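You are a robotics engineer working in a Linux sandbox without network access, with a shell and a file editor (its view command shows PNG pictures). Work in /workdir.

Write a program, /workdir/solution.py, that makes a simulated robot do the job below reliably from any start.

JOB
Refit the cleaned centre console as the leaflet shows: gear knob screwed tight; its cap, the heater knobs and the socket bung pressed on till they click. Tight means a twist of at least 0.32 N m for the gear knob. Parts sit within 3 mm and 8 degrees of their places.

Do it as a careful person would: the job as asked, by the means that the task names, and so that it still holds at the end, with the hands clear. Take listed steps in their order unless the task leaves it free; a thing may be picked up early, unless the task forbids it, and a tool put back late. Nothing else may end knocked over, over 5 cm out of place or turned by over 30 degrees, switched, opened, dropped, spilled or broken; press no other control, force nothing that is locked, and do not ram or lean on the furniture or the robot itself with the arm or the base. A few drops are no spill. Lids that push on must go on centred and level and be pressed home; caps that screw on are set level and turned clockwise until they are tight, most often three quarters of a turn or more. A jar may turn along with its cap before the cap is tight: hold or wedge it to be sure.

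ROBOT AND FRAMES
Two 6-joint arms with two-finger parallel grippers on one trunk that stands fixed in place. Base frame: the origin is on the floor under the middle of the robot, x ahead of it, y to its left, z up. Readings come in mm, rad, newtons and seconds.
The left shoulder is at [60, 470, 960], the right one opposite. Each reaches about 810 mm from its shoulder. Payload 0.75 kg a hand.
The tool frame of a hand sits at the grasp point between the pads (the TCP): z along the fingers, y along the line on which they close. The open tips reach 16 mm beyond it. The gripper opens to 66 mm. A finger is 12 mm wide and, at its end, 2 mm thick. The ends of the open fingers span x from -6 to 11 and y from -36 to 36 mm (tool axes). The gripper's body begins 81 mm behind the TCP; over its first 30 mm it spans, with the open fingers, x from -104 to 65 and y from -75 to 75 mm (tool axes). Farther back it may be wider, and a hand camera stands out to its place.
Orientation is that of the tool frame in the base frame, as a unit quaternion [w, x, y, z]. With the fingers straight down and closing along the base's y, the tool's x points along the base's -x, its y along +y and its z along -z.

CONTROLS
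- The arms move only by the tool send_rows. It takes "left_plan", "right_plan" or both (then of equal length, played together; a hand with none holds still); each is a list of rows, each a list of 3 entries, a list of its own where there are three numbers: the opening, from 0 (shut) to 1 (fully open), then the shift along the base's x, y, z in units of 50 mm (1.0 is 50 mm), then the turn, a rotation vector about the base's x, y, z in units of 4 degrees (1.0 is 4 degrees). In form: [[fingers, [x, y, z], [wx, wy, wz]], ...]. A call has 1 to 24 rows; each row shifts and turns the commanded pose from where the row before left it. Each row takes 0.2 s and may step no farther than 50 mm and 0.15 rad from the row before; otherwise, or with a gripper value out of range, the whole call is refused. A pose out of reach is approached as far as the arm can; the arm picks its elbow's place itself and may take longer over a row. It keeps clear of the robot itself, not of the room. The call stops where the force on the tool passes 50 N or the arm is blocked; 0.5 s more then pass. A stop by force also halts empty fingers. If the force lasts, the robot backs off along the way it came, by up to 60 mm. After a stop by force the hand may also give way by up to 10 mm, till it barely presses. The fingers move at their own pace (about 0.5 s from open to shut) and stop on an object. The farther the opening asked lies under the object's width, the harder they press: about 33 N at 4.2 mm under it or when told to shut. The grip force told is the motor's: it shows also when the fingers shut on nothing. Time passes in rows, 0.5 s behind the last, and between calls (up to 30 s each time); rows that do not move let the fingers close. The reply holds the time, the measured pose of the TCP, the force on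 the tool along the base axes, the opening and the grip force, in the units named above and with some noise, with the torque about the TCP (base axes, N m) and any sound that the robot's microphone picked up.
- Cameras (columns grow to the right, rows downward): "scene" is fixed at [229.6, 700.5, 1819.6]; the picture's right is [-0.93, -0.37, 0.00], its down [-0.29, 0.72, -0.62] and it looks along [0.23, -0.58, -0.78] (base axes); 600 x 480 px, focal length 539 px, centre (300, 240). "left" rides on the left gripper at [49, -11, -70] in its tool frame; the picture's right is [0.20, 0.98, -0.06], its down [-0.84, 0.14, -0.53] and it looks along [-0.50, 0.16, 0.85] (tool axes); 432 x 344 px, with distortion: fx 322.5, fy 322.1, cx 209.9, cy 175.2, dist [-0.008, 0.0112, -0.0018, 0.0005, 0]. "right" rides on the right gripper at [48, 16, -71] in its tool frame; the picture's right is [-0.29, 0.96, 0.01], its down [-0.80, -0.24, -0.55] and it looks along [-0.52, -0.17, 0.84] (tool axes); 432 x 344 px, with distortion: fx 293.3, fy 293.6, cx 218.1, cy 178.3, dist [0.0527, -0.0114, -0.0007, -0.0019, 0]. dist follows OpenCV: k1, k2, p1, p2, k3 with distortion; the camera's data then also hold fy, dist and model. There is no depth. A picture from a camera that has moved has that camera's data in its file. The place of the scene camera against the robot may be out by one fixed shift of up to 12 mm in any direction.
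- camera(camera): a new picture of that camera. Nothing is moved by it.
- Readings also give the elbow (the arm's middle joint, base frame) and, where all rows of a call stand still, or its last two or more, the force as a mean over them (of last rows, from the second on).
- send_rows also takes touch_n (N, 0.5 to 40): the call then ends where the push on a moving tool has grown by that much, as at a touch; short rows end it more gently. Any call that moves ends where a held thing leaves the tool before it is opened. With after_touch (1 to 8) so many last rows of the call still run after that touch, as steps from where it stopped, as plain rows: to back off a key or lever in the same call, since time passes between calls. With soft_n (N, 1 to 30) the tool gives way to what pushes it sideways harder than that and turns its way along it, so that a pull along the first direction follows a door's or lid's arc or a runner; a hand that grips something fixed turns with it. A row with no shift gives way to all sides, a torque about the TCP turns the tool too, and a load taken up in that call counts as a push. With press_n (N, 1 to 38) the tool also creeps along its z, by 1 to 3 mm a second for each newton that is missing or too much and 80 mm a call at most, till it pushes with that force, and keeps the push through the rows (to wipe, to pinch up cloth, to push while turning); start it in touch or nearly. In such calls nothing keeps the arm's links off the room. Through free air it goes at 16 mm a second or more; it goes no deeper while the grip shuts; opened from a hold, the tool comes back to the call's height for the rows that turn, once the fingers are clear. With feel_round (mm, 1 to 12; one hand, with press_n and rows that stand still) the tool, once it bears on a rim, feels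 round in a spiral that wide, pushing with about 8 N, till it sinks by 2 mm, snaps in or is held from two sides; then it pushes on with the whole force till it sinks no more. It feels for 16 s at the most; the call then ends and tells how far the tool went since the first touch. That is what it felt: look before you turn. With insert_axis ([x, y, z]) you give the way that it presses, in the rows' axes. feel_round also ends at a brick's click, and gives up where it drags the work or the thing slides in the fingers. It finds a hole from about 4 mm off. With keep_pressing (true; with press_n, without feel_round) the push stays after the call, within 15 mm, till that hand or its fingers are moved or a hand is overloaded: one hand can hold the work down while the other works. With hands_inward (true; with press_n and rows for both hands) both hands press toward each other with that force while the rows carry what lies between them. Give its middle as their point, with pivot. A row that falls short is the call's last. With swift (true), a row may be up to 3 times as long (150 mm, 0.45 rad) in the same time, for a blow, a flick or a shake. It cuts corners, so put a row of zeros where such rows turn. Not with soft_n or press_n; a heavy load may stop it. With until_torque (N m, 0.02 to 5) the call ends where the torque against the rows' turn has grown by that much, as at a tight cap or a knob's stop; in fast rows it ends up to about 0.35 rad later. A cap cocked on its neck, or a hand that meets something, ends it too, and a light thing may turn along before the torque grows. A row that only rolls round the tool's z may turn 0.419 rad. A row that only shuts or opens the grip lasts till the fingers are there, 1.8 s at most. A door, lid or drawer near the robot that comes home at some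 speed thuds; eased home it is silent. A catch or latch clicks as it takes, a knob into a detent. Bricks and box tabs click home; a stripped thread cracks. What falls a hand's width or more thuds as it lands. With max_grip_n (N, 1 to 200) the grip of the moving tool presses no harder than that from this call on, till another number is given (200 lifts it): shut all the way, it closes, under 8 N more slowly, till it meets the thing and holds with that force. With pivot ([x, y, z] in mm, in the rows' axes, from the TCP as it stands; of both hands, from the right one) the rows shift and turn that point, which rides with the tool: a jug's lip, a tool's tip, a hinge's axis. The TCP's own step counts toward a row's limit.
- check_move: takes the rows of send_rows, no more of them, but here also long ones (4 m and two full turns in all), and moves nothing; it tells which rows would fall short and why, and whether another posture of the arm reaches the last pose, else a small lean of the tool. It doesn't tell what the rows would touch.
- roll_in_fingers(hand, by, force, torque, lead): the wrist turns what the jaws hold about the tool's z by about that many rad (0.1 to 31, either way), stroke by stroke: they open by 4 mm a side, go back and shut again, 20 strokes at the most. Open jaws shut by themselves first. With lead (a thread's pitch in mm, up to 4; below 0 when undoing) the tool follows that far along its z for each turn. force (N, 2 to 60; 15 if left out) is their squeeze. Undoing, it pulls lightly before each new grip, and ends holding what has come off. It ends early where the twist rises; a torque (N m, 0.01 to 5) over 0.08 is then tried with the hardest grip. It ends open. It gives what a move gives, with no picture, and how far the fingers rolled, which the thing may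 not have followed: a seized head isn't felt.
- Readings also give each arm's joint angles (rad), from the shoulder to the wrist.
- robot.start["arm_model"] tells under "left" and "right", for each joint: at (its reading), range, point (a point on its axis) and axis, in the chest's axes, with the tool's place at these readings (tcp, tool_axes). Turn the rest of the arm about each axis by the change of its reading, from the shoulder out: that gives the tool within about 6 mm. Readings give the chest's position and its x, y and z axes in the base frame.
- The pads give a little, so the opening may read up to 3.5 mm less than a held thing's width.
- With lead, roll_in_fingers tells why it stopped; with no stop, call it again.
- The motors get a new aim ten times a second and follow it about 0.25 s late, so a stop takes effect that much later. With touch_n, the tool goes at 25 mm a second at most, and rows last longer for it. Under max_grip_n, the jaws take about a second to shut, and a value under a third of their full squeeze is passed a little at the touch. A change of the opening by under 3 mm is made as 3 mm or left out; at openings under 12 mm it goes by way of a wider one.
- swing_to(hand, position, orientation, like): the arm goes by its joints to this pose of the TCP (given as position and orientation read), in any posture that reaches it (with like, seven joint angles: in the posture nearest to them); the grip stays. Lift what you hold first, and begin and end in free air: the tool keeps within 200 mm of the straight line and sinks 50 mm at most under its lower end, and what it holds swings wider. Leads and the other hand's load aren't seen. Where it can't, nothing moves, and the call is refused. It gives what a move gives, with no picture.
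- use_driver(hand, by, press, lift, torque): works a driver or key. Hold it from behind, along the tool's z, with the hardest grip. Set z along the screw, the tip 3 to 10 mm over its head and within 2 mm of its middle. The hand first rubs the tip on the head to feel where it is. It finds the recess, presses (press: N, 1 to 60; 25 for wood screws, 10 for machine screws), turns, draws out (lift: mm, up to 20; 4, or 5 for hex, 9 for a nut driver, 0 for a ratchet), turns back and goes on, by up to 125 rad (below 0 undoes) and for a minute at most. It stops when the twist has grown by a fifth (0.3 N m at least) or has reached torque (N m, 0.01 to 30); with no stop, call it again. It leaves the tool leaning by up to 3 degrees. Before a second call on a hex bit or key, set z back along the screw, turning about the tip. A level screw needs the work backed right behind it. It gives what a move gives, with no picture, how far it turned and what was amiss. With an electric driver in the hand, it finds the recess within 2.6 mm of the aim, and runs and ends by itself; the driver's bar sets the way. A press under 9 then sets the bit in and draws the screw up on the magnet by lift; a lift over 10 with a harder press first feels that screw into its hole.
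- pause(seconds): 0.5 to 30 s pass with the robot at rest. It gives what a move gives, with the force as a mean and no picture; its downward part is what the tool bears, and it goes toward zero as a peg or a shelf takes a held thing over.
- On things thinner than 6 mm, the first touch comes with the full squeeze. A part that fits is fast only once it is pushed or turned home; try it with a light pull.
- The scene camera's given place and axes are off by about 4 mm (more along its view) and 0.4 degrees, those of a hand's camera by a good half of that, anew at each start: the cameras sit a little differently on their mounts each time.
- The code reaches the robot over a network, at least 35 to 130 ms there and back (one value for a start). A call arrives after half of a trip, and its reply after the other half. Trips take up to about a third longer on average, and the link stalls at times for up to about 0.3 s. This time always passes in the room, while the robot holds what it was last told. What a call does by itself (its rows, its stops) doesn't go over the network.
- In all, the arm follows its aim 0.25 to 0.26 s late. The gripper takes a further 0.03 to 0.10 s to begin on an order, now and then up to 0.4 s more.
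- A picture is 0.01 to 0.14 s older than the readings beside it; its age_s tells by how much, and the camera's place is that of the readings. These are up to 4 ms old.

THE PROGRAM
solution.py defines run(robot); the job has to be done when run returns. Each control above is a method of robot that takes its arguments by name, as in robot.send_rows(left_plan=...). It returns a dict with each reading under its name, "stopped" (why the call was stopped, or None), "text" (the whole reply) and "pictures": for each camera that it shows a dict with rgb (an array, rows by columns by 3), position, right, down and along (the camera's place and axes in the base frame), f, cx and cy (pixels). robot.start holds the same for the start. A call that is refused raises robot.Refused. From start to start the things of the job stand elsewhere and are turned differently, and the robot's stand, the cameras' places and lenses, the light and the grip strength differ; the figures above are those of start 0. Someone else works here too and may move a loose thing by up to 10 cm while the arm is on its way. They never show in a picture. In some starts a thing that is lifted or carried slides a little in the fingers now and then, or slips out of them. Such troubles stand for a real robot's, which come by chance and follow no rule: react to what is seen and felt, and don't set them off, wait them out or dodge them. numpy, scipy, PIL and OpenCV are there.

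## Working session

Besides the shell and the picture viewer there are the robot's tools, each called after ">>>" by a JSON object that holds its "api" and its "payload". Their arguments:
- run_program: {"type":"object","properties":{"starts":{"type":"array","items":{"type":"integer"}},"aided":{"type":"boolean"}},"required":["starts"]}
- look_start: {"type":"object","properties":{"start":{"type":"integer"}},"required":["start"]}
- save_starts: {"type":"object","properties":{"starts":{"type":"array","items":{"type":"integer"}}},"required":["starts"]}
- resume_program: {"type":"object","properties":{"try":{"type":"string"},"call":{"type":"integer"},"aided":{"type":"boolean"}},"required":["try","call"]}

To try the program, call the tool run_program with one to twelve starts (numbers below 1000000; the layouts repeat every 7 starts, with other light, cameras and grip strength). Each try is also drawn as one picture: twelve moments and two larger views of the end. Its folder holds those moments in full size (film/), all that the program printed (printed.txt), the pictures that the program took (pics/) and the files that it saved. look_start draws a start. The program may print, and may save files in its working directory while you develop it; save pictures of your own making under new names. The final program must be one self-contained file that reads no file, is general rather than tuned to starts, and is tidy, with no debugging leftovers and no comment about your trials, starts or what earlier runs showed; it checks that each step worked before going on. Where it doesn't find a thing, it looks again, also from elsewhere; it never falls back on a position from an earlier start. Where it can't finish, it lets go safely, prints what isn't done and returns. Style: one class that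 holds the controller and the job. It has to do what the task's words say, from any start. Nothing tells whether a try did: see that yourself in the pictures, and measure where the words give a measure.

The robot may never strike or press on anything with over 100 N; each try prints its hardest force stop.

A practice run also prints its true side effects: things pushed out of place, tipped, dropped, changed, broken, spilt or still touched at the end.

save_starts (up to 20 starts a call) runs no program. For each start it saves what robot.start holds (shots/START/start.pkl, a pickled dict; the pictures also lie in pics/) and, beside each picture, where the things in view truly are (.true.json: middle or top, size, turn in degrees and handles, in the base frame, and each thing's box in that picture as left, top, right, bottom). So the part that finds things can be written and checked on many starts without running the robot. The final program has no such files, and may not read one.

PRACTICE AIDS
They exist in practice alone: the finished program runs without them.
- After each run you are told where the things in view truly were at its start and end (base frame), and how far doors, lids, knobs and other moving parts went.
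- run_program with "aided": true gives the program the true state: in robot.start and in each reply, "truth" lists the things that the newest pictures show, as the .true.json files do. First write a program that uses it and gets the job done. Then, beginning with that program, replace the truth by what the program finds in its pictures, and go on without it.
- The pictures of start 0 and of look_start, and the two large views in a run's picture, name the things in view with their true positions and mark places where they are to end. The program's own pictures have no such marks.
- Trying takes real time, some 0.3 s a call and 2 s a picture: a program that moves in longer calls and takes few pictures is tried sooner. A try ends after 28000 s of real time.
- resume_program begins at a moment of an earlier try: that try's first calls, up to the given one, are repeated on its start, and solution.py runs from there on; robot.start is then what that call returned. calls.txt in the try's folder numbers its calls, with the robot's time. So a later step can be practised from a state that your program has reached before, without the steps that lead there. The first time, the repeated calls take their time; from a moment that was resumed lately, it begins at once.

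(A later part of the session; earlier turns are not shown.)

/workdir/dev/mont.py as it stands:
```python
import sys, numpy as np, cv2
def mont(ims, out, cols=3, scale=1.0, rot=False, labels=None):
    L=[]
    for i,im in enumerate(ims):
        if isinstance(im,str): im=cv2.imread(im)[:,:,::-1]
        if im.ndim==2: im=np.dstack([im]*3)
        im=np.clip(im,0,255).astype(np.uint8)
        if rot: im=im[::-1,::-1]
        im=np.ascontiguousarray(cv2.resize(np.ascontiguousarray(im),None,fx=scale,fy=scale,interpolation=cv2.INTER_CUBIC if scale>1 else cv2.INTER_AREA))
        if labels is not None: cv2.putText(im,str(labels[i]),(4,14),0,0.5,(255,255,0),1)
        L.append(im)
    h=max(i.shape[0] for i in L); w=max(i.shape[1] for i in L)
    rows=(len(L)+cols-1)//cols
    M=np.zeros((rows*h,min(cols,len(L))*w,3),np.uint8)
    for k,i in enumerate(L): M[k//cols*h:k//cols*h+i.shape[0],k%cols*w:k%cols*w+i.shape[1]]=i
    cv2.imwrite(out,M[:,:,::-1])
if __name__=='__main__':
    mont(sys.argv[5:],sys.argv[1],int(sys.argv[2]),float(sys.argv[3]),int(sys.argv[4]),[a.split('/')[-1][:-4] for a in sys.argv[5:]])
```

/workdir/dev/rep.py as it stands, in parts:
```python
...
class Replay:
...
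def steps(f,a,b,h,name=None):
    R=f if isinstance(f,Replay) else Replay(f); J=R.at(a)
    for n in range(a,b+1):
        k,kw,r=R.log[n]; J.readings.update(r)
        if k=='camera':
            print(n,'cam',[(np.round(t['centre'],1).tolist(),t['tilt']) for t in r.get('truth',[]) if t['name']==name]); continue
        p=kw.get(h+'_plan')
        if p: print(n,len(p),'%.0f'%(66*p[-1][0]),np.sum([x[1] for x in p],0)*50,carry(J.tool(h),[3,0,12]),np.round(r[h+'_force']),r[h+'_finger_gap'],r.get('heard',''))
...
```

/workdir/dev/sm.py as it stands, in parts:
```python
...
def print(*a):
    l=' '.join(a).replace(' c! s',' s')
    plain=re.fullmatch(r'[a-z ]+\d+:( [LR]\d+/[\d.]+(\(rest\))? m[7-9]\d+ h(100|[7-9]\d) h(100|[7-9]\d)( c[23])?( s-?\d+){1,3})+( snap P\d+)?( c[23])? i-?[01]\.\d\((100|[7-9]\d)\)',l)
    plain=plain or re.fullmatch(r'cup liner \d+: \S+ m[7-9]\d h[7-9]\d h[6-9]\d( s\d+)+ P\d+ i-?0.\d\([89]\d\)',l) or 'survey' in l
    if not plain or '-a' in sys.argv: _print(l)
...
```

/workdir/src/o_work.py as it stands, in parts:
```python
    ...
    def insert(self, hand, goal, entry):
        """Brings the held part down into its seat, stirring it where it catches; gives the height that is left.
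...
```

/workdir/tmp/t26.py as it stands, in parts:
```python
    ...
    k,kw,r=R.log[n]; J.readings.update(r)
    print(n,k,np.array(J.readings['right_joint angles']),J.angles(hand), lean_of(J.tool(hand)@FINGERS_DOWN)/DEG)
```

```bash
cd /workdir; cat src/o_work.py
```

```text
    # ------------------------------------------------------------ handling parts

    def standoff(self, hand, pose):
        """A pose behind a grip, with room for the open fingers, from which the camera sees the part well."""
        back, balls, blocks = pose @ shift(12, 0, -48), gripper_balls(FULL_GAP), self.obstacles()
        back = back @ turn_y(max(0.25 - self.angles_for(hand, back)[4], 0) / 2)
        poses = [self.raised(hand, back, back[2, 3] + lift) for lift in (0, 10, 20, 40, 70)]
        return next((pose for pose in poses if self.room(pose, balls, blocks) > 12), poses[-1])

    def take(self, hand, part, grip):
        """Goes in from the standoff and grips a part; tells whether it got there, neither short nor too deep."""
        self.arms[hand].gap, goal = grip.loose, part.pose @ grip.pose
        there = self.glide(hand, goal @ shift(z=-20 - part.kind.bite)) and self.creep(hand, goal, goal[:3, 2])
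        if there and self.miss(hand, goal, -UP)[0] > -1.8:
            self.close_on(hand, part, grip)
            return True
        self.let_go(hand)
        return False

    def threaded(self, part):
        """Whether a part sits on the lever's thread, so that lifting it would lift the console."""
        off = inverse(self.on_console(LEVER_X, 0, LEVER_TOP)) @ part.pose
        return part.kind.fit == "screw" and norm(off[:2, 3]) < 5 and off[2, 3] < 1 and lean_of(off) < 10 * DEG

    def lift(self, hand, height):
        """Lifts the held part; tells whether it came free."""
        start = self.tool(hand)
        return self.glide(hand, self.raised(hand, start, start[2, 3] + height)) and self.push(hand) > -13

    def pick(self, part, move):
        """Takes a part and, unless it is on its thread, lifts it; tells whether it is in the hand."""
        hand, planned = move.hand, part.pose
        self.arms[hand].gap = FULL_GAP
        if not self.travel(hand, self.standoff(hand, part.pose @ move.grip.pose)):
            return False
        part.lost = not self.measure(self.look(hand), part, spread(8, 8, 3, 0.5, 0.5, 6) + toppled(planned) * ASKEW, 40)
        moved = norm(as_step(inverse(planned) @ part.pose) * [1, 1, 1, 60, 60, 60]) > 12
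        if part.lost or moved or not self.take(hand, part, move.grip):
            return False
        start = self.tool(hand)
        if self.gap(hand) > move.grip.held + 2.5 and not part.kind.hollow:
            part.lost = part.upset = True
        elif self.threaded(part) or self.lift(hand, 20) and self.check_hold(hand):
            return True
        self.glide(hand, start)
        self.let_go(hand)
        return False

    def close_on(self, hand, part, grip):
        """Shuts the fingers, which centre the part and set it square between them."""
        arm = self.arms[hand]
        self.set_gap(hand, grip.firm)
        contact = inverse(grip.pose) @ grip.contact
        off = as_step(inverse(self.tool(hand) @ contact) @ part.pose @ grip.contact) * [1, 0, 1, 0, 1, len(part.kind.widths) == 1]
        arm.part, arm.grip, arm.origin = part, grip, part.pose
        arm.hold = contact @ as_pose(off) @ inverse(grip.contact)

    def let_go(self, hand):
        """Stops pushing, frees the part and draws the fingers back, first off its side if the hand sprang that way."""
        arm = self.arms[hand]
        self.ease(hand)
        pose = self.tool(hand)
        if arm.part:
            arm.part.pose = pose @ arm.hold
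            self.set_gap(hand, arm.grip.loose if arm.part.kind.hollow else max(arm.grip.loose, self.gap(hand) + 10))
            arm.part = None
        if abs((inverse(pose) @ self.tool(hand))[1, 3]) > 2.5:
            self.glide(hand, pose @ shift(z=-2))
        self.glide(hand, pose @ shift(z=-40))
        arm.gap = FULL_GAP
        self.glide(hand, self.standoff(hand, pose), pace=5)

    def sink(self, hand, goal, point, entry):
        """Lowers the tool, slowly at the entry and at the end, till it is there or held up; gives the height that is left."""
        left, aside = self.miss(hand, goal, -UP, point)
        stalled = 0
        while left > -1 and stalled < 6 and self.push(hand) < 11:
            length = 8 if 10 < left < entry - 6 else 3.5
            if not self.nudge(hand, -UP, length, -0.5 * aside * (norm(aside) > (0.5 if left > entry - 2 else 1.5))):
                break
            before, (left, aside) = left, self.miss(hand, goal, -UP, point)
            stalled = stalled + length if before - left < 0.25 * length else 0
        return left

    def insert(self, hand, goal, entry):
        """Brings the held part down into its seat, stirring it where it catches; gives the height that is left.

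        A part that has entered is stirred only a little, and a rubber one not at all, for it would drag the console along.
        """
        kind = self.arms[hand].part.kind
        foot, enough = carry(self.arms[hand].hold, kind.mouth * UP / 2), entry - 2 if kind.hollow else 2.2
        self.creep(hand, shift(z=entry + 2.5) @ goal, -UP, foot)
        left, radius = self.sink(hand, goal, foot, entry), 1.5
        while entry and left > enough and radius < (5 if left > entry - 2.5 else 3):
            self.stir(hand, radius)
            before, left, radius = left, self.miss(hand, goal, -UP, foot)[0], radius + 1
            if before - left > 1.5:
                left = self.sink(hand, goal, foot, left + 4)
                radius = 1.5 if before - left > 5 else radius
        return left

    def press_home(self, hand, kind, proud, hardest):
        """Presses down harder and harder, at last with stirring, till a part that stands proud is home or stays put."""
        rest, start = self.arms[hand].command, self.tool(hand)[2, 3]
        depth = proud + (6 if kind.fit == "click" else -1.2)
        force = sunk = 0
        while sunk < depth and not self.clicked:
            at_limit = max(force - 12, self.push(hand)) > hardest
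            done = self.stir(hand, 2.5) if at_limit else self.lean_on(hand, shift(z=-sunk) @ rest, force)
            before, sunk = sunk, max(sunk, start - self.tool(hand)[2, 3])
            if not done or at_limit and sunk - before < 0.7:
                return
            force += 4 * (sunk - before < 2 and not at_limit)

    def press_again(self, hand, part, grip, proud):
        """Presses on the middle of a part with the shut fingers; a hollow one is gripped for it instead."""
        if part.kind.hollow:
            if not self.take(hand, part, grip):
                return
        else:
            top, corner = carry(part.pose, part.kind.height * self.scale * UP), np.array([8 if grip.lean else 3, 0, 16])
            goal = leaning_tool(top, bearing(hand, top), grip.lean) @ shift(*-corner)
            self.set_gap(hand, 0)
            self.travel(hand, self.raised(hand, goal, goal[2, 3] + 15))
            self.creep(hand, shift(z=3) @ goal, -UP, corner)
            self.sink(hand, shift(z=-proud - 3) @ goal, corner, 0)
        self.press_home(hand, part.kind, proud, HARD_PRESS)
        self.let_go(hand)

    def confirm(self, view, kind, pose):
        """The best fit of a part on the console that stays close to a pose."""
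        outline, doubt = part_outline(kind, self.scale, True), doubt_of(kind, spread(1, 1, 1.2, 1, 1, 2))
        pose = inverse(view.pose) @ pose
        return max(fit_edges(view, outline, pose, doubt, (3, 2, 2)), fit_edges(view, outline, pose, doubt),
                   best_fit(view, outline, [pose], doubt, 8, reaches=(3, 2)), key=lambda fit: fit.support)

    def height_over_seat(self, view, part):
        """Finds where a part that was let go has come to rest; gives its height over its seat, if it is square to that."""
        self.watch_console(view)
        kind, seat = part.kind, self.on_console(*part.seat)
        seat = seat @ turn_z(yaw_of(inverse(seat) @ part.pose) * kind.round)
        poses = [inverse(view.pose) @ part.pose @ as_pose([0, 0, 0, x, y, 0]) for x in (0, -0.2, 0.2) for y in (0, -0.2, 0.2)]
        other = best_fit(view, part_outline(kind, self.scale, True), poses, doubt_of(kind, spread(3, 3, 5, 8, 8, 6)), 40, 4)
        home = self.confirm(view, kind, seat)
        lead = other.support - home.support
        if 0.03 < lead < 0.2 and np.abs(self.skin(part, other.pose) - self.skin(part, home.pose)).max() > 2:
            second = self.glance(view.hand, carry(seat, kind.sunk * UP), 170, 20)
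            self.sight_console(second)
            lead += self.confirm(second, kind, view.pose @ other.pose).support - self.confirm(second, kind, seat).support
        fit = other if lead > 0.08 else home
        off = as_step(inverse(seat) @ view.pose @ fit.pose)
        square = norm(off[:2]) < 3.5 and off[2] > -2 and norm(off[3:]) < 7 * DEG
        if square:
            part.lost = part.upset = fit.support < (0.68 if kind.sunk else 0.5)
        else:
            part.lost = part.upset = fit.support < SURE or part.seat[0] != LEVER_X
        part.pose = part.pose if part.lost else view.pose @ fit.pose
        return off[2] if square and not part.lost else np.inf

    def inspect(self, hand, part):
        """A part's height over its seat, as seen from where the hand is or else from another side."""
        proud = self.height_over_seat(self.look(hand), part)
        return self.height_over_seat(self.glance(hand, part.pose[:3, 3], 190, -20), part) if part.lost else proud

    def see_home(self, hand, part, grip):
        """Checks a part that was let go on its seat, and presses a push fit that stands proud; tells whether it is home."""
        kind = part.kind
        presses = 2 if kind.hollow or kind.fit == "click" else 0
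        while True:
            proud = self.inspect(hand, part)
            if self.clicked and proud < 5 or kind.fit != "click" and proud < 2:
                return True
            if proud > kind.entry + 3 * (not kind.hollow) or not presses:
                return False
            self.press_again(hand, part, grip, proud)
            presses -= 1

    def put_back(self, hand):
        """Returns the held part to where it was taken, or leaves it where it is caught."""
        arm, start = self.arms[hand], self.tool(hand)
        if self.lift(hand, 20 + 2 * arm.part.kind.mouth):
            level = arm.origin @ inverse(arm.hold)
            goal = level if self.feasible(hand, level) else arm.origin @ arm.grip.pose
            self.hop(hand, self.raised(hand, goal, goal[2, 3] + 20))
            self.insert(hand, goal, 0)
            self.unload(hand)
        else:
            self.glide(hand, start)
        self.let_go(hand)

    def after_slip(self, part, move):
        """Gives up a part that has slipped; tells whether it fell on its seat and is home all the same."""
        self.let_go(move.hand)
        part.lost = part.upset = True
        if not move.entry or norm((part.pose - move.end)[:2, 3]) > 20:
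            return False
        part.pose = move.end
        return self.see_home(move.hand, part, move.grip)

    def put(self, part, move):
        """Takes the held part to the end of its move and leaves it there; tells whether it is fitted."""
        hand, arm, kind = move.hand, self.arms[move.hand], part.kind
        relative = inverse(self.on_console()) @ move.end

        def above(height):
            return shift(z=height) @ self.on_console() @ relative @ inverse(arm.hold)

        if self.threaded(part):
            return self.screw(hand, part)
        self.sounds, entry, height = "", move.entry, move.height
        self.travel(hand, self.raised(hand, above(height + 25), 0))
        for measure_console in (self.watch_console, self.sight_console, self.sight_console):
            view = self.holds(hand) and self.glide(hand, above(height + 12)) and self.check_hold(hand)
            if view and height == move.height > 0 and not self.threaded(part):
                measure_console(view)
            if not self.holds(hand) or self.threaded(part):
                return self.after_slip(part, move)
            if not view or not self.feasible(hand, above(entry + 4)):
                self.put_back(hand)
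                return False
            self.glide(hand, above(entry + 10))
            left = self.insert(hand, above(0), entry)
            if left < (entry - 2 if kind.hollow or kind.fit == "click" else 2.7) or not entry:
                break
            entry = height = min(entry, max(left + 2, kind.sunk * self.scale))
        if not move.entry:
            self.unload(hand)
            self.let_go(hand)
            part.pose = move.end
            return False
        if kind.fit == "screw":
            return self.screw(hand, part)
        if left > move.entry - 2:
            self.put_back(hand)
            return False
        if kind.fit == "click" or left > 1.5:
            self.press_home(hand, kind, left, FIRM_PRESS)
        self.let_go(hand)
        return self.see_home(hand, part, move.grip)

    # ------------------------------------------------------------ screwing

    def orbit(self, hand, pose, axis, direction):
        """Poses of the tool round an upright axis, 5 degrees apart, for as far as the arm goes with ease."""
        balls, blocks, poses = gripper_balls(FULL_GAP), self.fixtures, [pose]
        step = shift(*axis) @ turn_z(direction * 5 * DEG) @ shift(*-axis)
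        limit = min(self.strain(hand, poses, balls, blocks), 3) + 0.6
        while len(poses) < 25 and self.strain(hand, [step @ poses[-1]], balls, blocks) < limit:
            poses.append(step @ poses[-1])
        return poses

    def stroke(self, hand, knob, torques):
        """Turns the held knob clockwise as far as the arm goes, noting the torques; tells whether it will go no farther.

        Once it resists, the steps are small and the hand bears down, which keeps the console from turning along.
        """
        arm, done = self.arms[hand], False
        waist = arm.grip.contact[:3, 3]
        axis = carry(self.tool(hand) @ arm.hold, waist)
        level = upright(self.tool(hand) @ arm.hold @ shift(*waist)) @ shift(*-waist)
        path = [self.angles_for(hand, pose) for pose in self.orbit(hand, level @ inverse(arm.hold), axis, -1)[1:]]
        while path and not done:
            count, press = (1, 20) if torques[-1] > SNUG else (3, 7)
            if not self.follow(hand, path[:count], learn=0, press=press):
                break
            torques.append(self.readings[hand + "_ft_torque"][2])
            path, done = path[count:], torques[-1] > AMPLE or min(torques[-6:]) > SNUG
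        knob.pose = shift(*carry(self.tool(hand) @ arm.hold, waist) - waist)
        return done

    def regrip(self, hand, knob, middle):
        """Opens, swings back round the knob from a middle grip and takes it again; tells whether it is held."""
        self.glide(hand, self.tool(hand), learn=0)
        self.set_gap(hand, FULL_GAP)
        self.arms[hand].part = None
        axis, pose = knob.pose[:3, 3], knob.pose @ middle.pose
        path = self.orbit(hand, pose, axis, -1)[12::-1] + self.orbit(hand, pose, axis, 1)[1:13]
        first = np.argmin([norm(as_step(inverse(self.tool(hand)) @ pose)[3:]) for pose in path])
        self.follow(hand, [self.angles_for(hand, pose) for pose in path[first:][-24:]], learn=0.4)
        self.measure(self.look(hand), knob, spread(2.5, 2.5, 2, 0.4, 0.4, 0), 14)
        knob.pose = shift(*knob.pose[:3, 3])
        grip = self.grip(knob.kind, middle.heading + yaw_of(path[-1] @ inverse(pose)), middle.lean)
        self.creep(hand, knob.pose @ grip.pose, -UP, (3, 0, 3), within=1.2)
        self.close_on(hand, knob, grip)
        return self.holds(hand)

    def screw(self, hand, knob):
        """Turns the held gear knob, stroke by stroke; tells whether it ended tight and down on the collar."""
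        axis = self.on_console(LEVER_X, 0, THREAD_START)[:3, 3]
        grips = [self.grip(knob.kind, bearing(hand, axis), lean * DEG) for lean in range(0, 45, 4)]
        middle = max(grips, key=lambda grip: min(len(self.orbit(hand, shift(*axis) @ grip.pose, axis, 1)), 10))
        torques = [0.0]
        for _ in range(90):
            if self.stroke(hand, knob, torques) or not self.regrip(hand, knob, middle):
                break
        drift = (knob.pose[:3, 3] - axis)[:2]
        self.estimate[30:32] += drift
        self.slide += 1 + norm(drift) / 2
        self.let_go(hand)
        proud = self.inspect(hand, knob)
        if proud < 3 and max(torques[-6:]) > TIGHT or proud > 9:
            return proud < 3
        raise RuntimeError("the gear knob would not screw down tight")

    # ------------------------------------------------------------ the job

    def neighbours(self, part, pose, distance):
        """The other loose parts within a distance of a pose, nearest first."""
        others = sorted(self.parts, key=lambda other: norm((other.pose - pose)[:2, 3]))
        return [other for other in others
                if other is not part and not other.fitted and not other.lost and norm((other.pose - pose)[:2, 3]) < distance]

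    def set_aside(self, part, crowded):
        """Sets a loose part down well away from a crowded place; tells whether a hand could try."""
        for spot in self.resting_spots(part):
            move = self.plan(part, part.pose, shift(*spot) @ turn_z(yaw_of(part.pose)))
            if move.hand and norm(spot - crowded[:3, 3]) > 120:
                if self.pick(part, move):
                    self.put(part, move)
                if part.lost:
                    self.search(part)
                return True
        return False

    def hemmed_in(self, part):
        """The loose parts that would be much harder to take once this one stands on its seat."""
        seat, costs = self.on_console(*part.seat), []
        others = self.neighbours(part, seat, 160)
        for pose in (seat, part.pose):
            part.pose = pose
            costs.append([self.plan(other, other.pose, other.pose).cost for other in others])
        return [other for other, then, now in zip(others, *costs) if then > now + 2.5]

    def fit_part(self, part):
        """Brings a part to its seat, with a few more tries where something goes wrong."""
        for other in self.hemmed_in(part):
            self.set_aside(other, other.pose)
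        for _ in range(12):
            if part.lost:
                self.search(part)
            move = self.route(part)
            if move.hand and self.pick(part, move) and self.put(part, move):
                part.fitted = True
                return
            if not move.hand and not any(self.set_aside(other, part.pose) for other in self.neighbours(part, part.pose, 120)):
                raise RuntimeError(f"no hand can take the {part.name} where it lies")
        raise RuntimeError(f"the {part.name} would not go home")

    def refit(self):
        """Does the leaflet's steps in their order, as far as they can be done."""
        try:
            self.survey()
            for part in self.parts:
                self.fit_part(part)
        except (RuntimeError, self.robot.Refused) as reason:
            left = [part.name for part in self.parts if not part.fitted] or ["all parts"]
            print(f"Stopped because {reason}. Not fitted: {', '.join(left)}.")
        for hand, arm in self.arms.items():
            if arm.part:
                self.put_back(hand)
            self.park(hand)


def run(robot):
    ConsoleFitter(robot).refit()
```

```bash
cd /workdir; ls runs | tail -14; cat runs/044_start120/trace.txt | cut -c1-200 | tail -60; cat runs/044_start120/printed.txt | tail
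```

```text
043_start98
043_start99
044_start114
044_start115
044_start116
044_start117
044_start118
044_start119
044_start120
044_start121
044_start122
044_start123
044_start124
044_start125
  route 193 left lean 0 cost 0.5 entry 0.0 [330.   30.  730.3] 2.8s
    measure 195 True [-0.2  0.6  1.4  0.  -0.  -0.1] 0.86 0.67 0.52 0.60 0.56 0.53 seen 1.00 TRUE-est [ 3.7  1.9 -2.3] tilt 0
    creep 201 True 5 -0.0 [-0.2 -0.2 -0. ]
    hold 204 True [-0.8  0.1 -0.5  0.   0.1 -0.1] 0.94 0.95 0.95 seen 0.58 gap 24.4/24.6 TRUE-est [ 3.8  1.3 -1. ] tilt 0
    hold 207 True [-0.  -0.  -0.   0.   0.1 -0. ] 0.95 0.95 0.95 seen 0.58 gap 24.4/24.6 TRUE-est [ 1.7  0.2 -0.5] tilt 0
    creep 210 True 2 0.9 [ 0.  -0.1  0. ]
    sink 213 3 left 0.1 [ 1.1 -1.5] [-5.  8. 13.]
    insert 213 left 0.1
  route 220 right lean 8 cost 1.1 entry 13.8 [ 559.5 -148.7  760.8] 0.0s
    measure 225 True [ 2.3 -1.2  0.6 -0.  -0.   0. ] 0.92 0.65 0.56 0.69 0.64 0.62 seen 1.00 TRUE-est [ 1.8  1.  -1.5] tilt 0
    creep 232 True 6 -0.2 [0.3 0.1 0. ]
    hold 235 True [ 1.1  0.1  0.4 -0.  -0.2 -0. ] 0.95 0.99 0.99 seen 0.62 gap 20.5/20.6 TRUE-est [ 1.8  1.1 -2. ] tilt 0
    hold 238 True [ 0.2  0.  -0.2  0.  -0.  -0. ] 0.90 0.92 0.78 seen 0.62 gap 20.5/20.6 TRUE-est [ 0.7 -0.4 -2.4] tilt 0
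    console 238 True [ 0.1  0.  -0. ] sup 0.96 n 75 
    creep 246 True 7 0.3 [-0.3 -0.   0. ]
    sink 250 4 left 12.6 [ 0.4 -0.2] [ 6.  3. 13.]
    sink 256 4 left 1.0 [0.2 0.2] [ 0.  2. 14.]
    insert 256 left 1.0
    console 262 True [ 0.  0. -0.] sup 0.98 n 100 
    inspect 262 0.3 [0.3 0.4 0.3] lean 0 1.00 1.00 0.99 0.99 0.99 0.75 seen 1.00 TRUE-est [-0.6 -0.8 -0.7] tilt 0
PART green switch 262 clock 408.7
  route 262 right lean 12 cost 2.1 entry 13.8 [ 519.5 -158.9  760.8] 0.0s
    measure 264 False [0. 0. 0. 0. 0. 0.] 0.01 0.01 0.02 0.00 0.01 0.01 seen 1.00 TRUE-est [-85.   40.2  -0.2] tilt 0
  SEARCH 264 [317.2  88.7 729.6]
    cand 1 switch 2374 0.71 0.65
    cand 5 switch 4098 0.71 0.62
  found 278 [230.8 126.1 730.4] tilt 0 TRUE-est [ 1.4  2.8 -1. ] tilt 0
  route 278 right lean 12 cost 2.2 entry 13.8 [ 519.5 -158.9  760.8] 0.0s
    measure 282 True [-0.8 -0.8  0.1  0.  -0.   0.6] 0.91 0.51 0.55 0.58 0.47 0.54 seen 1.00 TRUE-est [ 1.6  1.6 -1.1] tilt 0
    creep 292 False 9 32.4 [ 2.3 -0.2  0.3]
  route 294 right lean 12 cost 2.3 entry 13.8 [ 519.5 -158.9  760.8] 0.0s
    measure 296 True [ 0.   0.  -0.   0.  -0.  -0.1] 0.85 0.48 0.57 0.53 0.52 0.48 seen 1.00 TRUE-est [ 1.6  1.7 -1.1] tilt 0
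    creep 307 False 10 32.7 [4.3 0.5 0.6]
  route 309 right lean 12 cost 2.3 entry 13.8 [ 519.5 -158.9  760.8] 0.0s
    measure 311 True [ 0.3  0.1  0.2  0.  -0.   0.1] 0.87 0.47 0.53 0.53 0.50 0.50 seen 1.00 TRUE-est [ 1.7  2.  -1.3] tilt 0
    creep 322 False 10 33.2 [4.4 2.8 1. ]
  route 324 right lean 12 cost 2.3 entry 13.8 [ 519.5 -158.9  760.8] 0.0s
    measure 326 True [-0.  -0.3 -0.2  0.  -0.  -0. ] 0.86 0.52 0.57 0.50 0.47 0.49 seen 1.00 TRUE-est [ 2.   1.8 -1.1] tilt 0
    creep 338 False 11 35.9 [1.9 2.1 0.6]
  route 340 right lean 12 cost 2.3 entry 13.8 [ 519.5 -158.9  760.8] 0.0s
    measure 342 True [-0.1  0.1  0.1  0.  -0.  -0.1] 0.83 0.48 0.58 0.49 0.47 0.44 seen 1.00 TRUE-est [ 1.8  1.7 -1.3] tilt 0
    creep 354 False 11 36.9 [2.3 1.6 0.6]
  route 356 right lean 12 cost 2.3 entry 13.8 [ 519.5 -158.9  760.8] 0.1s
    measure 358 True [ 0.2  0.   0.2  0.  -0.   0.1] 0.86 0.53 0.58 0.52 0.51 0.49 seen 1.00 TRUE-est [ 1.9  1.9 -1.5] tilt 0
    creep 370 False 11 36.8 [1.9 3.2 0.8]
  route 372 right lean 12 cost 2.3 entry 13.8 [ 519.5 -158.9  760.8] 0.0s
    measure 374 True [-0.1  0.2 -0.2  0.  -0.   0. ] 0.86 0.52 0.59 0.54 0.50 0.51 seen 1.00 TRUE-est [ 1.7  1.9 -1.3] tilt 0
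    creep 386 False 11 36.0 [2.6 3.  0.8]
  route 388 right lean 12 cost 2.3 entry 13.8 [ 519.5 -158.9  760.8] 0.0s
    measure 390 True [ 0.  -0.1  0.1  0.  -0.   0. ] 0.87 0.50 0.55 0.52 0.49 0.53 seen 1.00 TRUE-est [ 1.8  1.8 -1.4] tilt 0
    creep 402 False 11 34.7 [3.3 1.6 0.7]
  route 404 right lean 12 cost 2.3 entry 13.8 [ 519.5 -158.9  760.8] 0.0s
    measure 406 True [ 0.1  0.1 -0.1  0.  -0.  -0. ] 0.84 0.48 0.56 0.53 0.51 0.48 seen 1.00 TRUE-est [ 1.8  1.9 -1.3] tilt 0
    creep 418 False 11 35.2 [2.8 1.4 0.6]
  route 420 right lean 12 cost 2.3 entry 13.8 [ 519.5 -158.9  760.8] 0.0s
    measure 422 True [ 0.  -0.2  0.1  0.  -0.  -0.2] 0.84 0.49 0.57 0.50 0.48 0.44 seen 1.00 TRUE-est [ 1.9  1.8 -1.4] tilt 0
    creep 434 False 11 35.6 [2.6 2.2 0.7]
  route 436 right lean 16 cost 2.3 entry 13.8 [ 519.5 -158.9  760.8] 0.0s
    measure 438 True [-0.1  0.3 -0.5 -0.  -0.  -0.1] 0.85 0.51 0.55 0.55 0.56 0.46 seen 1.00 TRUE-est [ 1.6  1.9 -0.9] tilt 0
    creep 449 False 10 35.2 [4.6 2.2 1.3]
Stopped because the green switch would not go home. Not fitted: green switch, orange switch, socket bung, heater knob, heater knob, cup liner, cup liner, coin holder, gaiter, collar, gear knob, knob cap.
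real 495s
```

```bash
cd /workdir; cat dev/dbg.py; cat dev/build.py; cat tmp/m92.py; cat tmp/a62.py
```

```text
import pickle, time, traceback, sys
np.set_printoptions(precision=1, suppress=True, linewidth=200)
TRACE = []; CAP = 2400
def say(*a): TRACE.append(' '.join(str(x) for x in a))
class Tap:
    """records all calls for replay"""
    def __init__(s, robot): s.r = robot; s.start = robot.start; s.Refused = robot.Refused; s.log = [('start', {}, robot.start)]
    def __getattr__(s, name):
        def call(**kw):
            assert len(s.log) < CAP
            rep = getattr(s.r, name)(**kw); s.log.append((name, kw, rep))
            if name != 'camera' and (rep['stopped'] or rep.get('heard')): say('      !', len(s.log) - 1, str(rep['stopped']).replace('stopped in row', '').replace('the force on the tool passed its limit at', 'F')[:60], rep.get('heard'))
            return rep
        return call
def overlay(view, fits, name, scale=1.5):
    im = np.ascontiguousarray(cv2.resize((255 * (view.rgb / 255) ** .7).astype('u1'), None, fx=scale, fy=scale, interpolation=cv2.INTER_CUBIC))
    for f in fits:
        if not f.count: continue
        for u, c in zip(project(view, carry(f.pose, f.edges[:, :3])), f.on_edge):
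            cv2.circle(im, tuple(np.int32(((u + .5) * scale - .5) * 16).tolist()), 16, (0, 255, 0) if c > .5 else (255, 0, 0), -1, 16, 4)
    cv2.imwrite(name + '.jpg', im[::-1, ::-1, ::-1])
def st6(T): return as_step(T) / [1, 1, 1, DEG, DEG, DEG]
STATES = {}; FITS = []
def keep(J): STATES[len(J.robot.log) - 1] = pickle.dumps({k: v for k, v in vars(J).items() if k not in ('robot', 'readings')} | {'readings': {k: v for k, v in J.readings.items() if k != 'pictures'}})
def restore(J, folder, n):
    vars(J).update(pickle.loads(pickle.load(open(f'/workdir/runs/{folder}/states.pkl', 'rb'))[n]))
    for p in J.parts: p.kind = [k for k in KINDS if k.name == p.kind.name][0]
_fe = fit_edges
def fit_edges(view, *a, **k):
    f = _fe(view, *a, **k); FITS.append((view, f)); del FITS[:-12]; return f
def hook(name):
    def deco(fn):
        orig = getattr(ConsoleFitter, name); setattr(ConsoleFitter, name, lambda J, *a, **k: fn(J, lambda: orig(J, *a, **k), *a, **k))
    return deco
N = lambda J: len(J.robot.log) - 1
def truth_of(J, part, pose, frame=None):
    T = [t for n, k, r in J.robot.log[-1:] for t in r.get('truth', []) if t['name'] == {'gaiter': 'gear gaiter', 'collar': 'gaiter collar'}.get(part.name, part.name)]
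    C = [t for n, k, r in J.robot.log for t in r.get('truth', []) if t['name'] == 'centre console']
    if not T or not C: return ''
    t = min(T, key=lambda t: norm(t['centre'] - pose[:3, 3])); c = C[-1]
    W = J.on_console() @ inverse(shift(*c['centre'][:2], c['foot_top_z'][0] + 45 * c['size'][0] / 400) @ turn_z(c['yaw'] * DEG))
    return 'TRUE-est %s tilt %s' % ((carry(W, t['centre']) - carry(pose, UP * part.kind.height * J.scale / 2)) @ (np.eye(3) if frame is None else (pose @ frame)[:3, :3]), t['tilt'])
def shown(J, tag):
    if not FITS: return ''
    v, f = max(FITS, key=lambda vf: vf[1].support); overlay(v, [f], 'o%04d%s' % (N(J), tag)); return ' '.join('%.2f' % f.support for v, f in FITS[-6:]) + ' seen %.2f' % f.seen
@hook('survey')
def _(J, go):
    t = time.time(); go(); say('survey', N(J), J.estimate[30:33], 'k %.3f' % J.scale, '%.0fs' % (time.time() - t))
    for p in J.parts: say('  ', p.name, p.lost, p.pose[:3, 3], '%.0f' % (yaw_of(p.pose) / DEG), None if p.colour is None else (p.colour * 100).astype(int))
@hook('candidates')
def _(J, go, views, kind, places, count, upset):
    r = list(go()); say('    cand', len(views), kind.name, len(places), ' '.join('%.2f' % t.score + upset * ('@%s/%.0f' % (t.pose[:3, 3].astype(int), lean_of(t.pose) / DEG)) for t in sorted(r, key=lambda t: -t.score)[:count // 2 - 1 + upset])); return r
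@hook('fit_part')
def _(J, go, part): keep(J); say('PART', part.name, N(J), 'clock', J.readings['clock']); return go()
@hook('screw')
def _(J, go, *a): keep(J); say('  screw', N(J)); return go()
@hook('search')
def _(J, go, part):
    keep(J); say('  SEARCH', N(J), part.pose[:3, 3]); go(); say('  found', N(J), part.pose[:3, 3], 'tilt %.0f' % (lean_of(part.pose) / DEG), truth_of(J, part, part.pose))
@hook('route')
def _(J, go, part):
    t = time.time(); m = go()
    if not m.hand: say('NOTE noroute'); return m
    say('  route', N(J), m.hand, 'lean %.0f cost %.1f' % (m.grip.lean / DEG, m.cost), 'entry %.1f' % m.entry, m.end[:3, 3], '%.1fs' % (time.time() - t)); return m
@hook('measure')
def _(J, go, view, part, *a, **k):
    keep(J); FITS.clear(); b = part.pose; r = go(); say('    measure', N(J), r, st6(inverse(b) @ part.pose), shown(J, 'm'), truth_of(J, part, part.pose)); return r
@hook('check_hold')
def _(J, go, h):
    keep(J); FITS.clear(); arm = J.arms[h]; b = arm.hold; r = go(); c = arm.grip.contact
    say('    hold', N(J), bool(r), st6(inverse(b @ c) @ arm.hold @ c), shown(J, 'h'), 'gap %.1f/%.1f' % (J.gap(h), arm.grip.held), truth_of(J, arm.part, J.tool(h) @ arm.hold)); return r
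@hook('sight_console')
def _(J, go, view):
    FITS.clear(); b = inverse(J.on_console()) @ J.tool(view.hand); r = go(); f = max((f for v, f in FITS), key=lambda f: f.count)
    say('    console', N(J), r, (inverse(J.on_console()) @ J.tool(view.hand) - b)[:3, 3], 'sup %.2f n %d' % (f.support, f.count), 'SLID' * bool(r and J.sightings[-1].slide > 1)); FITS.clear(); return r
@hook('inspect')
def _(J, go, h, part):
    keep(J); r = go(); say('    inspect', N(J), '%.1f' % r, (inverse(J.on_console(*part.seat)) @ part.pose)[:3, 3], 'lean %.0f' % (lean_of(part.pose) / DEG), shown(J, 'i'), truth_of(J, part, part.pose)); return r
@hook('creep')
def _(J, go, h, goal, way, point=(0, 0, 12), **k):
    n = N(J); r = go(); a, s = J.miss(h, goal, way, point); say('    creep', N(J), r, N(J) - n, '%.1f' % a, s); return r
@hook('sink')
def _(J, go, h, goal, point, *a, **k):
    n = N(J); r = go(); a, s = J.miss(h, goal, -UP, point); say('    sink', N(J), N(J) - n, 'left %.1f' % a, s[:2], np.round(J.readings[h + '_force'])); return r
@hook('insert')
def _(J, go, h, goal, entry):
    a = J.arms[h]; e = truth_of(J, a.part, J.tool(h) @ a.hold, a.grip.contact) if J.robot.log[-1][0] == 'camera' else ''
    if entry and e: say('    BIAS', a.part.kind.name, h, '%.0f' % (a.grip.lean / DEG), e)
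    r = go(); say('    insert', N(J), 'left %.1f' % r); return r
@hook('press_home')
def _(J, go, h, *a): z = J.tool(h)[2, 3]; r = go(); say('    press', N(J), 'dz %.1f' % (J.tool(h)[2, 3] - z), np.round(J.readings[h + '_force'])); return r
@hook('stroke')
def _(J, go, h, knob, *a):
    keep(J); b = J.tool(h); n = N(J); r = go()
    say('    turn', N(J), '%.0f' % (yaw_of(J.tool(h) @ inverse(b)) / DEG), (inverse(J.on_console(LEVER_X)) @ knob.pose)[:3, 3] / J.scale, np.round(J.readings[h + '_force']), [int(100 * e[2][h + '_ft_torque'][2]) for e in J.robot.log[n + 1:]], J.gap(h)); return r
def main(J, robot): J.refit()
def run(robot):
    robot = Tap(robot); fresh = 'left' in robot.start['pictures'] and 'right' in robot.start['pictures']
    J = ConsoleFitter(robot) if fresh else object.__new__(ConsoleFitter); J.robot = robot; t = time.time()
    try: main(J, robot)
    except Exception: traceback.print_exc(file=sys.stdout)
    print('real %.0fs' % (time.time() - t))
    pickle.dump(robot.log, open('log.pkl', 'wb')); pickle.dump(STATES, open('states.pkl', 'wb')); open('trace.txt', 'w').write('\n'.join(TRACE) + '\n')
@hook('put_back')
def _(J, go, *a): keep(J); say('NOTE putback%d' % N(J)); return go()
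@hook('set_aside')
def _(J, go, p, *a): say('NOTE aside', p.name); return go()
import sys,glob
src=''.join(open(f).read() for f in sorted(glob.glob('/workdir/src/[a-z]_*.py')))
for extra in sys.argv[1:]: src+='\n\n'+open(extra).read()
compile(src,'solution.py','exec')
open('/workdir/solution.py','w').write(src)
def main(J, robot):
    restore(J, '038_start92', 345); J.readings.update(robot.start)
    part = [p for p in J.parts if p.name == 'orange switch'][0]
    J.inspect('right', part); J.fit_part(part)
import sys; sys.path.insert(0,'dev')
from rep import *
np.set_printoptions(precision=1,suppress=True,linewidth=200)
def st(R,a,b,h):
    J=R.at(a+1); hold=J.arms[h].hold
    for n in range(a,b+1):
        k,kw,r=R.log[n]; J.readings.update(r)
        if k=='camera':
            print(n,'cam',[(t['name'][:3],np.round(t['centre'],1).tolist(),t['tilt'],t['yaw']) for t in r.get('truth',[]) if t['name'] in('cup liner','centre console')]); continue
        p=kw.get(h+'_plan'); P=J.tool(h)@hold
        if p: print(n,len(p),'%.0f'%(66*p[-1][0]),np.sum([x[1] for x in p],0)*50,P[:3,3],P[:2,2]/DEG,np.round(r[h+'_force']),r[h+'_finger_gap'],r.get('heard',''))
if __name__=='__main__':
  st(Replay('034_start62'),559,604,'right')
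  R=Replay('034_start69'); T='\n'.join(R.trace); print(T.split('PART cup liner')[1][:1500])
  st(R,569,592,'right')
```

```bash
cd /workdir; cat > tmp/a120.py <<'E'
import sys; sys.path.insert(0,'dev')
from rep import *
np.set_printoptions(precision=2,suppress=True,linewidth=200)
R=Replay('044_start120')
steps(R,279,296,'right')
for n in range(279,296):
    k,kw,r=R.log[n]
    if k!='camera': print(n,r['stopped'],r['right_joint angles'],r['right_elbow'],r['right_position'],r['text'][:300].replace('\n',' | '))
E
python tmp/a120.py; ls runs/044_start120
```

```text
280 24 66 [ 117.69  495.15 -124.55] [409.6  -64.91 889.49] [ -8. -10.  -0.] 66.0 
281 12 66 [-190.3   177.29  -90.7 ] [229.44 102.69 801.  ] [ -4. -16.   2.] 65.8 
282 cam []
283 4 39 [  2.89  17.2  -22.93] [229.58 107.8  793.33] [ -4. -17.   2.] 38.7 
284 1 39 [-2.54  7.95 -5.24] [227.44 114.9  789.03] [ -4. -14.   2.] 38.7 
285 1 39 [-0.56  4.34 -5.42] [226.72 120.15 785.85] [ -2. -14.   5.] 38.7 
286 1 39 [ 0.39  1.66 -5.79] [228.99 121.51 783.31] [ -5. -15.   6.] 38.7 
287 1 39 [-0.7   1.05 -6.04] [229.   121.61 783.11] [ -3. -14.   5.] 38.7 
288 1 39 [-0.69  1.01 -6.04] [229.   121.61 783.11] [ -4. -15.   4.] 38.7 
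289 1 39 [-0.69  1.   -6.03] [229.   121.61 783.11] [ -3. -15.   5.] 38.7 
290 1 39 [-0.69  1.   -6.02] [229.   121.61 783.11] [ -4. -16.   6.] 38.7 
291 1 39 [-0.69  1.   -6.01] [229.   121.61 783.11] [ -4. -14.   5.] 38.7 
292 1 39 [-0.69  1.   -6.  ] [229.   121.61 783.11] [ -3. -15.   4.] 38.7 
293 5 39 [  2.8  -27.49 103.35] [231.81  96.2  870.86] [ 5. 17. -2.] 38.7 
294 10 66 [-18.48   3.69 -57.33] [213.56 101.04 830.46] [1. 2. 3.] 65.8 
295 4 66 [  5.51  12.4  -27.38] [216.52 105.96 819.42] [ -4. -14.   4.] 65.7 
296 cam []
279 None [-0.361, -0.297, 0.0, 1.984, -0.042, 1.506, -0.422] [31.0, -459.1, 1264.1] [297.3, -568.9, 1029.8] clock: 442.2 | left_position: [319.5, 553.0, 1035.0] | left_orientation: [0.027, -0.007, 0.999, -0.025] | left_force: [8.4, 0.9, 2.5] | left_ft_torque: [-0.03, -0.14, 0.11] | left_finger_gap: 66.0 | left_grip_force: 0.0 | left_joint angles: [-0.358, -0.304, 0.0, 1.974, 0.065, 1.438, -0.351] | left_elbow: [28.9, 458
280 None [0.88, 0.593, 0.0, 1.234, -0.105, 1.225, 0.143] [197.8, -303.0, 1175.1] [410.0, -77.6, 901.1] clock: 447.8 | left_position: [319.4, 553.1, 1035.1] | left_orientation: [0.027, -0.007, 0.999, -0.025] | left_force: [7.8, 1.0, 2.3] | left_ft_torque: [0.0, -0.1, 0.12] | left_finger_gap: 66.0 | left_grip_force: 0.0 | left_joint angles: [-0.358, -0.304, 0.0, 1.974, 0.065, 1.438, -0.351] | left_elbow: [28.9, 458.0,
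281 None [1.309, 0.901, 0.0, 0.977, -0.133, 1.122, 0.347] [129.8, -206.9, 1099.9] [234.4, 90.5, 812.3] clock: 450.3 | left_position: [319.4, 553.1, 1035.1] | left_orientation: [0.027, -0.007, 0.999, -0.025] | left_force: [7.4, 1.7, 1.8] | left_ft_torque: [-0.01, -0.11, 0.09] | left_finger_gap: 66.0 | left_grip_force: 0.1 | left_joint angles: [-0.358, -0.304, 0.0, 1.974, 0.065, 1.438, -0.351] | left_elbow: [28.9, 458
283 None [1.311, 0.935, 0.0, 0.937, -0.126, 1.129, 0.34] [131.1, -202.9, 1089.9] [234.6, 95.6, 804.6] clock: 451.4 | left_position: [319.4, 553.1, 1035.1] | left_orientation: [0.027, -0.007, 0.999, -0.025] | left_force: [7.3, 1.5, 2.9] | left_ft_torque: [0.01, -0.09, 0.09] | left_finger_gap: 66.0 | left_grip_force: 0.1 | left_joint angles: [-0.358, -0.304, 0.0, 1.974, 0.065, 1.438, -0.351] | left_elbow: [28.9, 458.
284 None [1.311, 0.948, 0.0, 0.932, -0.106, 1.096, 0.326] [132.1, -201.1, 1086.8] [232.4, 102.4, 799.9] clock: 452.2 | left_position: [319.4, 553.1, 1035.1] | left_orientation: [0.027, -0.007, 0.999, -0.025] | left_force: [7.8, 1.4, 2.3] | left_ft_torque: [-0.02, -0.14, 0.08] | left_finger_gap: 66.0 | left_grip_force: 0.1 | left_joint angles: [-0.358, -0.304, 0.0, 1.974, 0.065, 1.438, -0.351] | left_elbow: [28.9, 458
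285 None [1.309, 0.955, 0.0, 0.932, -0.094, 1.066, 0.321] [132.0, -200.0, 1084.9] [231.6, 107.4, 796.4] clock: 453.0 | left_position: [319.4, 553.1, 1035.1] | left_orientation: [0.027, -0.007, 0.999, -0.025] | left_force: [8.3, 0.8, 2.6] | left_ft_torque: [0.0, -0.12, 0.09] | left_finger_gap: 66.0 | left_grip_force: 0.1 | left_joint angles: [-0.358, -0.304, 0.0, 1.974, 0.065, 1.438, -0.351] | left_elbow: [28.9, 458.0
286 None [1.307, 0.963, 0.0, 0.923, -0.094, 1.063, 0.321] [132.8, -199.0, 1082.0] [233.8, 108.7, 793.8] clock: 453.8 | left_position: [319.4, 553.1, 1035.1] | left_orientation: [0.027, -0.007, 0.999, -0.025] | left_force: [7.4, 1.3, 2.0] | left_ft_torque: [-0.02, -0.12, 0.1] | left_finger_gap: 66.0 | left_grip_force: 0.1 | left_joint angles: [-0.358, -0.304, 0.0, 1.974, 0.065, 1.438, -0.351] | left_elbow: [28.9, 458.
287 None [1.307, 0.963, 0.0, 0.923, -0.094, 1.061, 0.321] [132.8, -199.0, 1082.0] [233.8, 108.8, 793.6] clock: 454.5 | left_position: [319.4, 553.1, 1035.1] | left_orientation: [0.027, -0.007, 0.999, -0.025] | left_force: [7.8, 1.0, 2.3] | left_ft_torque: [0.0, -0.12, 0.12] | left_finger_gap: 66.0 | left_grip_force: 0.1 | left_joint angles: [-0.358, -0.304, 0.0, 1.974, 0.065, 1.438, -0.351] | left_elbow: [28.9, 458.0
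288 None [1.307, 0.963, 0.0, 0.923, -0.094, 1.061, 0.321] [132.8, -199.0, 1082.0] [233.8, 108.8, 793.6] clock: 455.3 | left_position: [319.4, 553.1, 1035.1] | left_orientation: [0.027, -0.007, 0.999, -0.025] | left_force: [6.8, 1.6, 2.0] | left_ft_torque: [-0.01, -0.11, 0.09] | left_finger_gap: 66.0 | left_grip_force: 0.0 | left_joint angles: [-0.358, -0.304, 0.0, 1.974, 0.065, 1.438, -0.351] | left_elbow: [28.9, 458
289 None [1.307, 0.963, 0.0, 0.923, -0.094, 1.061, 0.321] [132.8, -199.0, 1082.0] [233.8, 108.8, 793.6] clock: 456.1 | left_position: [319.4, 553.1, 1035.1] | left_orientation: [0.027, -0.007, 0.999, -0.025] | left_force: [6.3, 1.5, 3.1] | left_ft_torque: [0.01, -0.11, 0.08] | left_finger_gap: 66.0 | left_grip_force: 0.0 | left_joint angles: [-0.358, -0.304, 0.0, 1.974, 0.065, 1.438, -0.351] | left_elbow: [28.9, 458.
290 None [1.307, 0.963, 0.0, 0.923, -0.094, 1.061, 0.321] [132.8, -199.0, 1082.0] [233.8, 108.8, 793.6] clock: 456.9 | left_position: [319.4, 553.1, 1035.1] | left_orientation: [0.027, -0.007, 0.999, -0.025] | left_force: [7.9, 1.5, 2.4] | left_ft_torque: [-0.02, -0.13, 0.07] | left_finger_gap: 66.0 | left_grip_force: 0.1 | left_joint angles: [-0.358, -0.304, 0.0, 1.974, 0.065, 1.438, -0.351] | left_elbow: [28.9, 458
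291 None [1.306, 0.963, 0.0, 0.923, -0.094, 1.061, 0.321] [132.8, -199.0, 1082.0] [233.8, 108.8, 793.6] clock: 457.6 | left_position: [319.4, 553.1, 1035.1] | left_orientation: [0.027, -0.007, 0.999, -0.025] | left_force: [9.1, 2.1, 4.0] | left_ft_torque: [0.01, -0.13, 0.11] | left_finger_gap: 66.0 | left_grip_force: 0.1 | left_joint angles: [-0.358, -0.304, 0.0, 1.974, 0.065, 1.438, -0.351] | left_elbow: [28.9, 458.
292 None [1.306, 0.963, 0.0, 0.923, -0.094, 1.061, 0.321] [132.8, -199.0, 1082.0] [233.8, 108.8, 793.6] clock: 458.4 | left_position: [319.4, 553.1, 1035.1] | left_orientation: [0.027, -0.007, 0.999, -0.025] | left_force: [6.9, 1.2, 2.0] | left_ft_torque: [-0.02, -0.13, 0.09] | left_finger_gap: 66.0 | left_grip_force: 0.1 | left_joint angles: [-0.358, -0.304, 0.0, 1.974, 0.065, 1.438, -0.351] | left_elbow: [28.9, 458
293 None [1.306, 0.749, 0.0, 1.035, -0.138, 1.161, 0.34] [125.0, -231.1, 1139.1] [236.6, 83.4, 881.7] clock: 459.9 | left_position: [319.4, 553.1, 1035.1] | left_orientation: [0.027, -0.007, 0.999, -0.025] | left_force: [7.9, 1.4, 2.3] | left_ft_torque: [0.01, -0.12, 0.09] | left_finger_gap: 66.0 | left_grip_force: 0.1 | left_joint angles: [-0.358, -0.304, 0.0, 1.974, 0.065, 1.438, -0.351] | left_elbow: [28.9, 458.
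294 None [1.325, 0.794, 0.0, 1.089, -0.103, 1.065, 0.342] [122.1, -222.1, 1128.0] [218.6, 88.3, 841.0] clock: 462.7 | left_position: [319.4, 553.1, 1035.1] | left_orientation: [0.027, -0.007, 0.999, -0.025] | left_force: [6.7, 1.3, 2.9] | left_ft_torque: [-0.02, -0.13, 0.09] | left_finger_gap: 66.0 | left_grip_force: 0.0 | left_joint angles: [-0.358, -0.304, 0.0, 1.974, 0.065, 1.438, -0.351] | left_elbow: [28.9, 458
295 None [1.325, 0.841, 0.0, 1.033, -0.112, 1.087, 0.344] [124.0, -215.1, 1115.0] [221.6, 93.4, 830.2] clock: 463.9 | left_position: [319.4, 553.1, 1035.0] | left_orientation: [0.027, -0.007, 0.999, -0.025] | left_force: [8.9, 0.6, 2.7] | left_ft_torque: [0.02, -0.1, 0.12] | left_finger_gap: 66.0 | left_grip_force: 0.0 | left_joint angles: [-0.358, -0.304, 0.0, 1.974, 0.065, 1.438, -0.351] | left_elbow: [28.9, 458.0
calls.txt
film
film.png
log.pkl
o0092m.jpg
o0104h.jpg
o0107h.jpg
o0125i.jpg
o0130m.jpg
o0140h.jpg
o0143h.jpg
o0159i.jpg
o0163m.jpg
o0172h.jpg
o0175h.jpg
o0193i.jpg
o0195m.jpg
o0204h.jpg
o0207h.jpg
o0225m.jpg
o0235h.jpg
o0238h.jpg
o0262i.jpg
o0264m.jpg
o0282m.jpg
o0296m.jpg
o0311m.jpg
o0326m.jpg
o0342m.jpg
o0358m.jpg
o0374m.jpg
o0390m.jpg
o0406m.jpg
o0422m.jpg
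o0438m.jpg
pics
printed.txt
solution.py
states.pkl
trace.txt
```

```bash
cd /workdir; cat > tmp/a120.py <<'E'
import sys; sys.path.insert(0,'dev')
from rep import *
R=Replay('044_start120')
for n in (281,283,288,292,295):
    k,kw,r=R.log[n]
    print(n,[l for l in r['text'].split('\n') if not l.startswith(('left_','right_','chest','clock'))], [k for k in r if not k.startswith(('left_','right_'))])
E
python tmp/a120.py; ls runs/044_start120/film
```

```text
281 ["right hand out of reach, approached as far as the arm can: row 10 (row 10: the arm would meet the robot's body; short by 6.0 mm and 0.0 rad)", "right joints allow a turn about the tool's z of: [1.92, 0.0]"] ['stopped', 'text', 'clock', 'right hand out of reach, approached as far as the arm can', "right joints allow a turn about the tool's z of", 'chest position', 'chest axes', 'truth', 'pictures']
283 ["right hand out of reach, approached as far as the arm can: row 2 (row 2: the arm would meet the robot's body; short by 5.0 mm and 0.0 rad)", "right joints allow a turn about the tool's z of: [2.618, -3.316]"] ['stopped', 'text', 'clock', 'right hand out of reach, approached as far as the arm can', "right joints allow a turn about the tool's z of", 'chest position', 'chest axes', 'truth', 'pictures']
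288 ["right hand out of reach, approached as far as the arm can: row 1 (row 1: the arm would meet the robot's body; short by 6.0 mm and 0.0 rad)", "right joints allow a turn about the tool's z of: [1.745, 0.0]"] ['stopped', 'text', 'clock', 'right hand out of reach, approached as far as the arm can', "right joints allow a turn about the tool's z of", 'chest position', 'chest axes', 'truth', 'pictures']
292 ["right hand out of reach, approached as far as the arm can: row 1 (row 1: the arm would meet the robot's body; short by 6.0 mm and 0.0 rad)", "right joints allow a turn about the tool's z of: [1.745, 0.0]"] ['stopped', 'text', 'clock', 'right hand out of reach, approached as far as the arm can', "right joints allow a turn about the tool's z of", 'chest position', 'chest axes', 'truth', 'pictures']
295 ["right hand out of reach, approached as far as the arm can: row 3 (row 3: the arm would meet the robot's body; short by 17.0 mm and 0.035 rad)", "right joints allow a turn about the tool's z of: [1.745, 0.0]"] ['stopped', 'text', 'clock', 'right hand out of reach, approached as far as the arm can', "right joints allow a turn about the tool's z of", 'chest position', 'chest axes', 'truth', 'pictures']
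00_0s.png
01_21s.png
02_55s.png
03_82s.png
04_112s.png
05_142s.png
06_210s.png
07_260s.png
08_327s.png
09_406s.png
10_530s.png
11_629s.png
```

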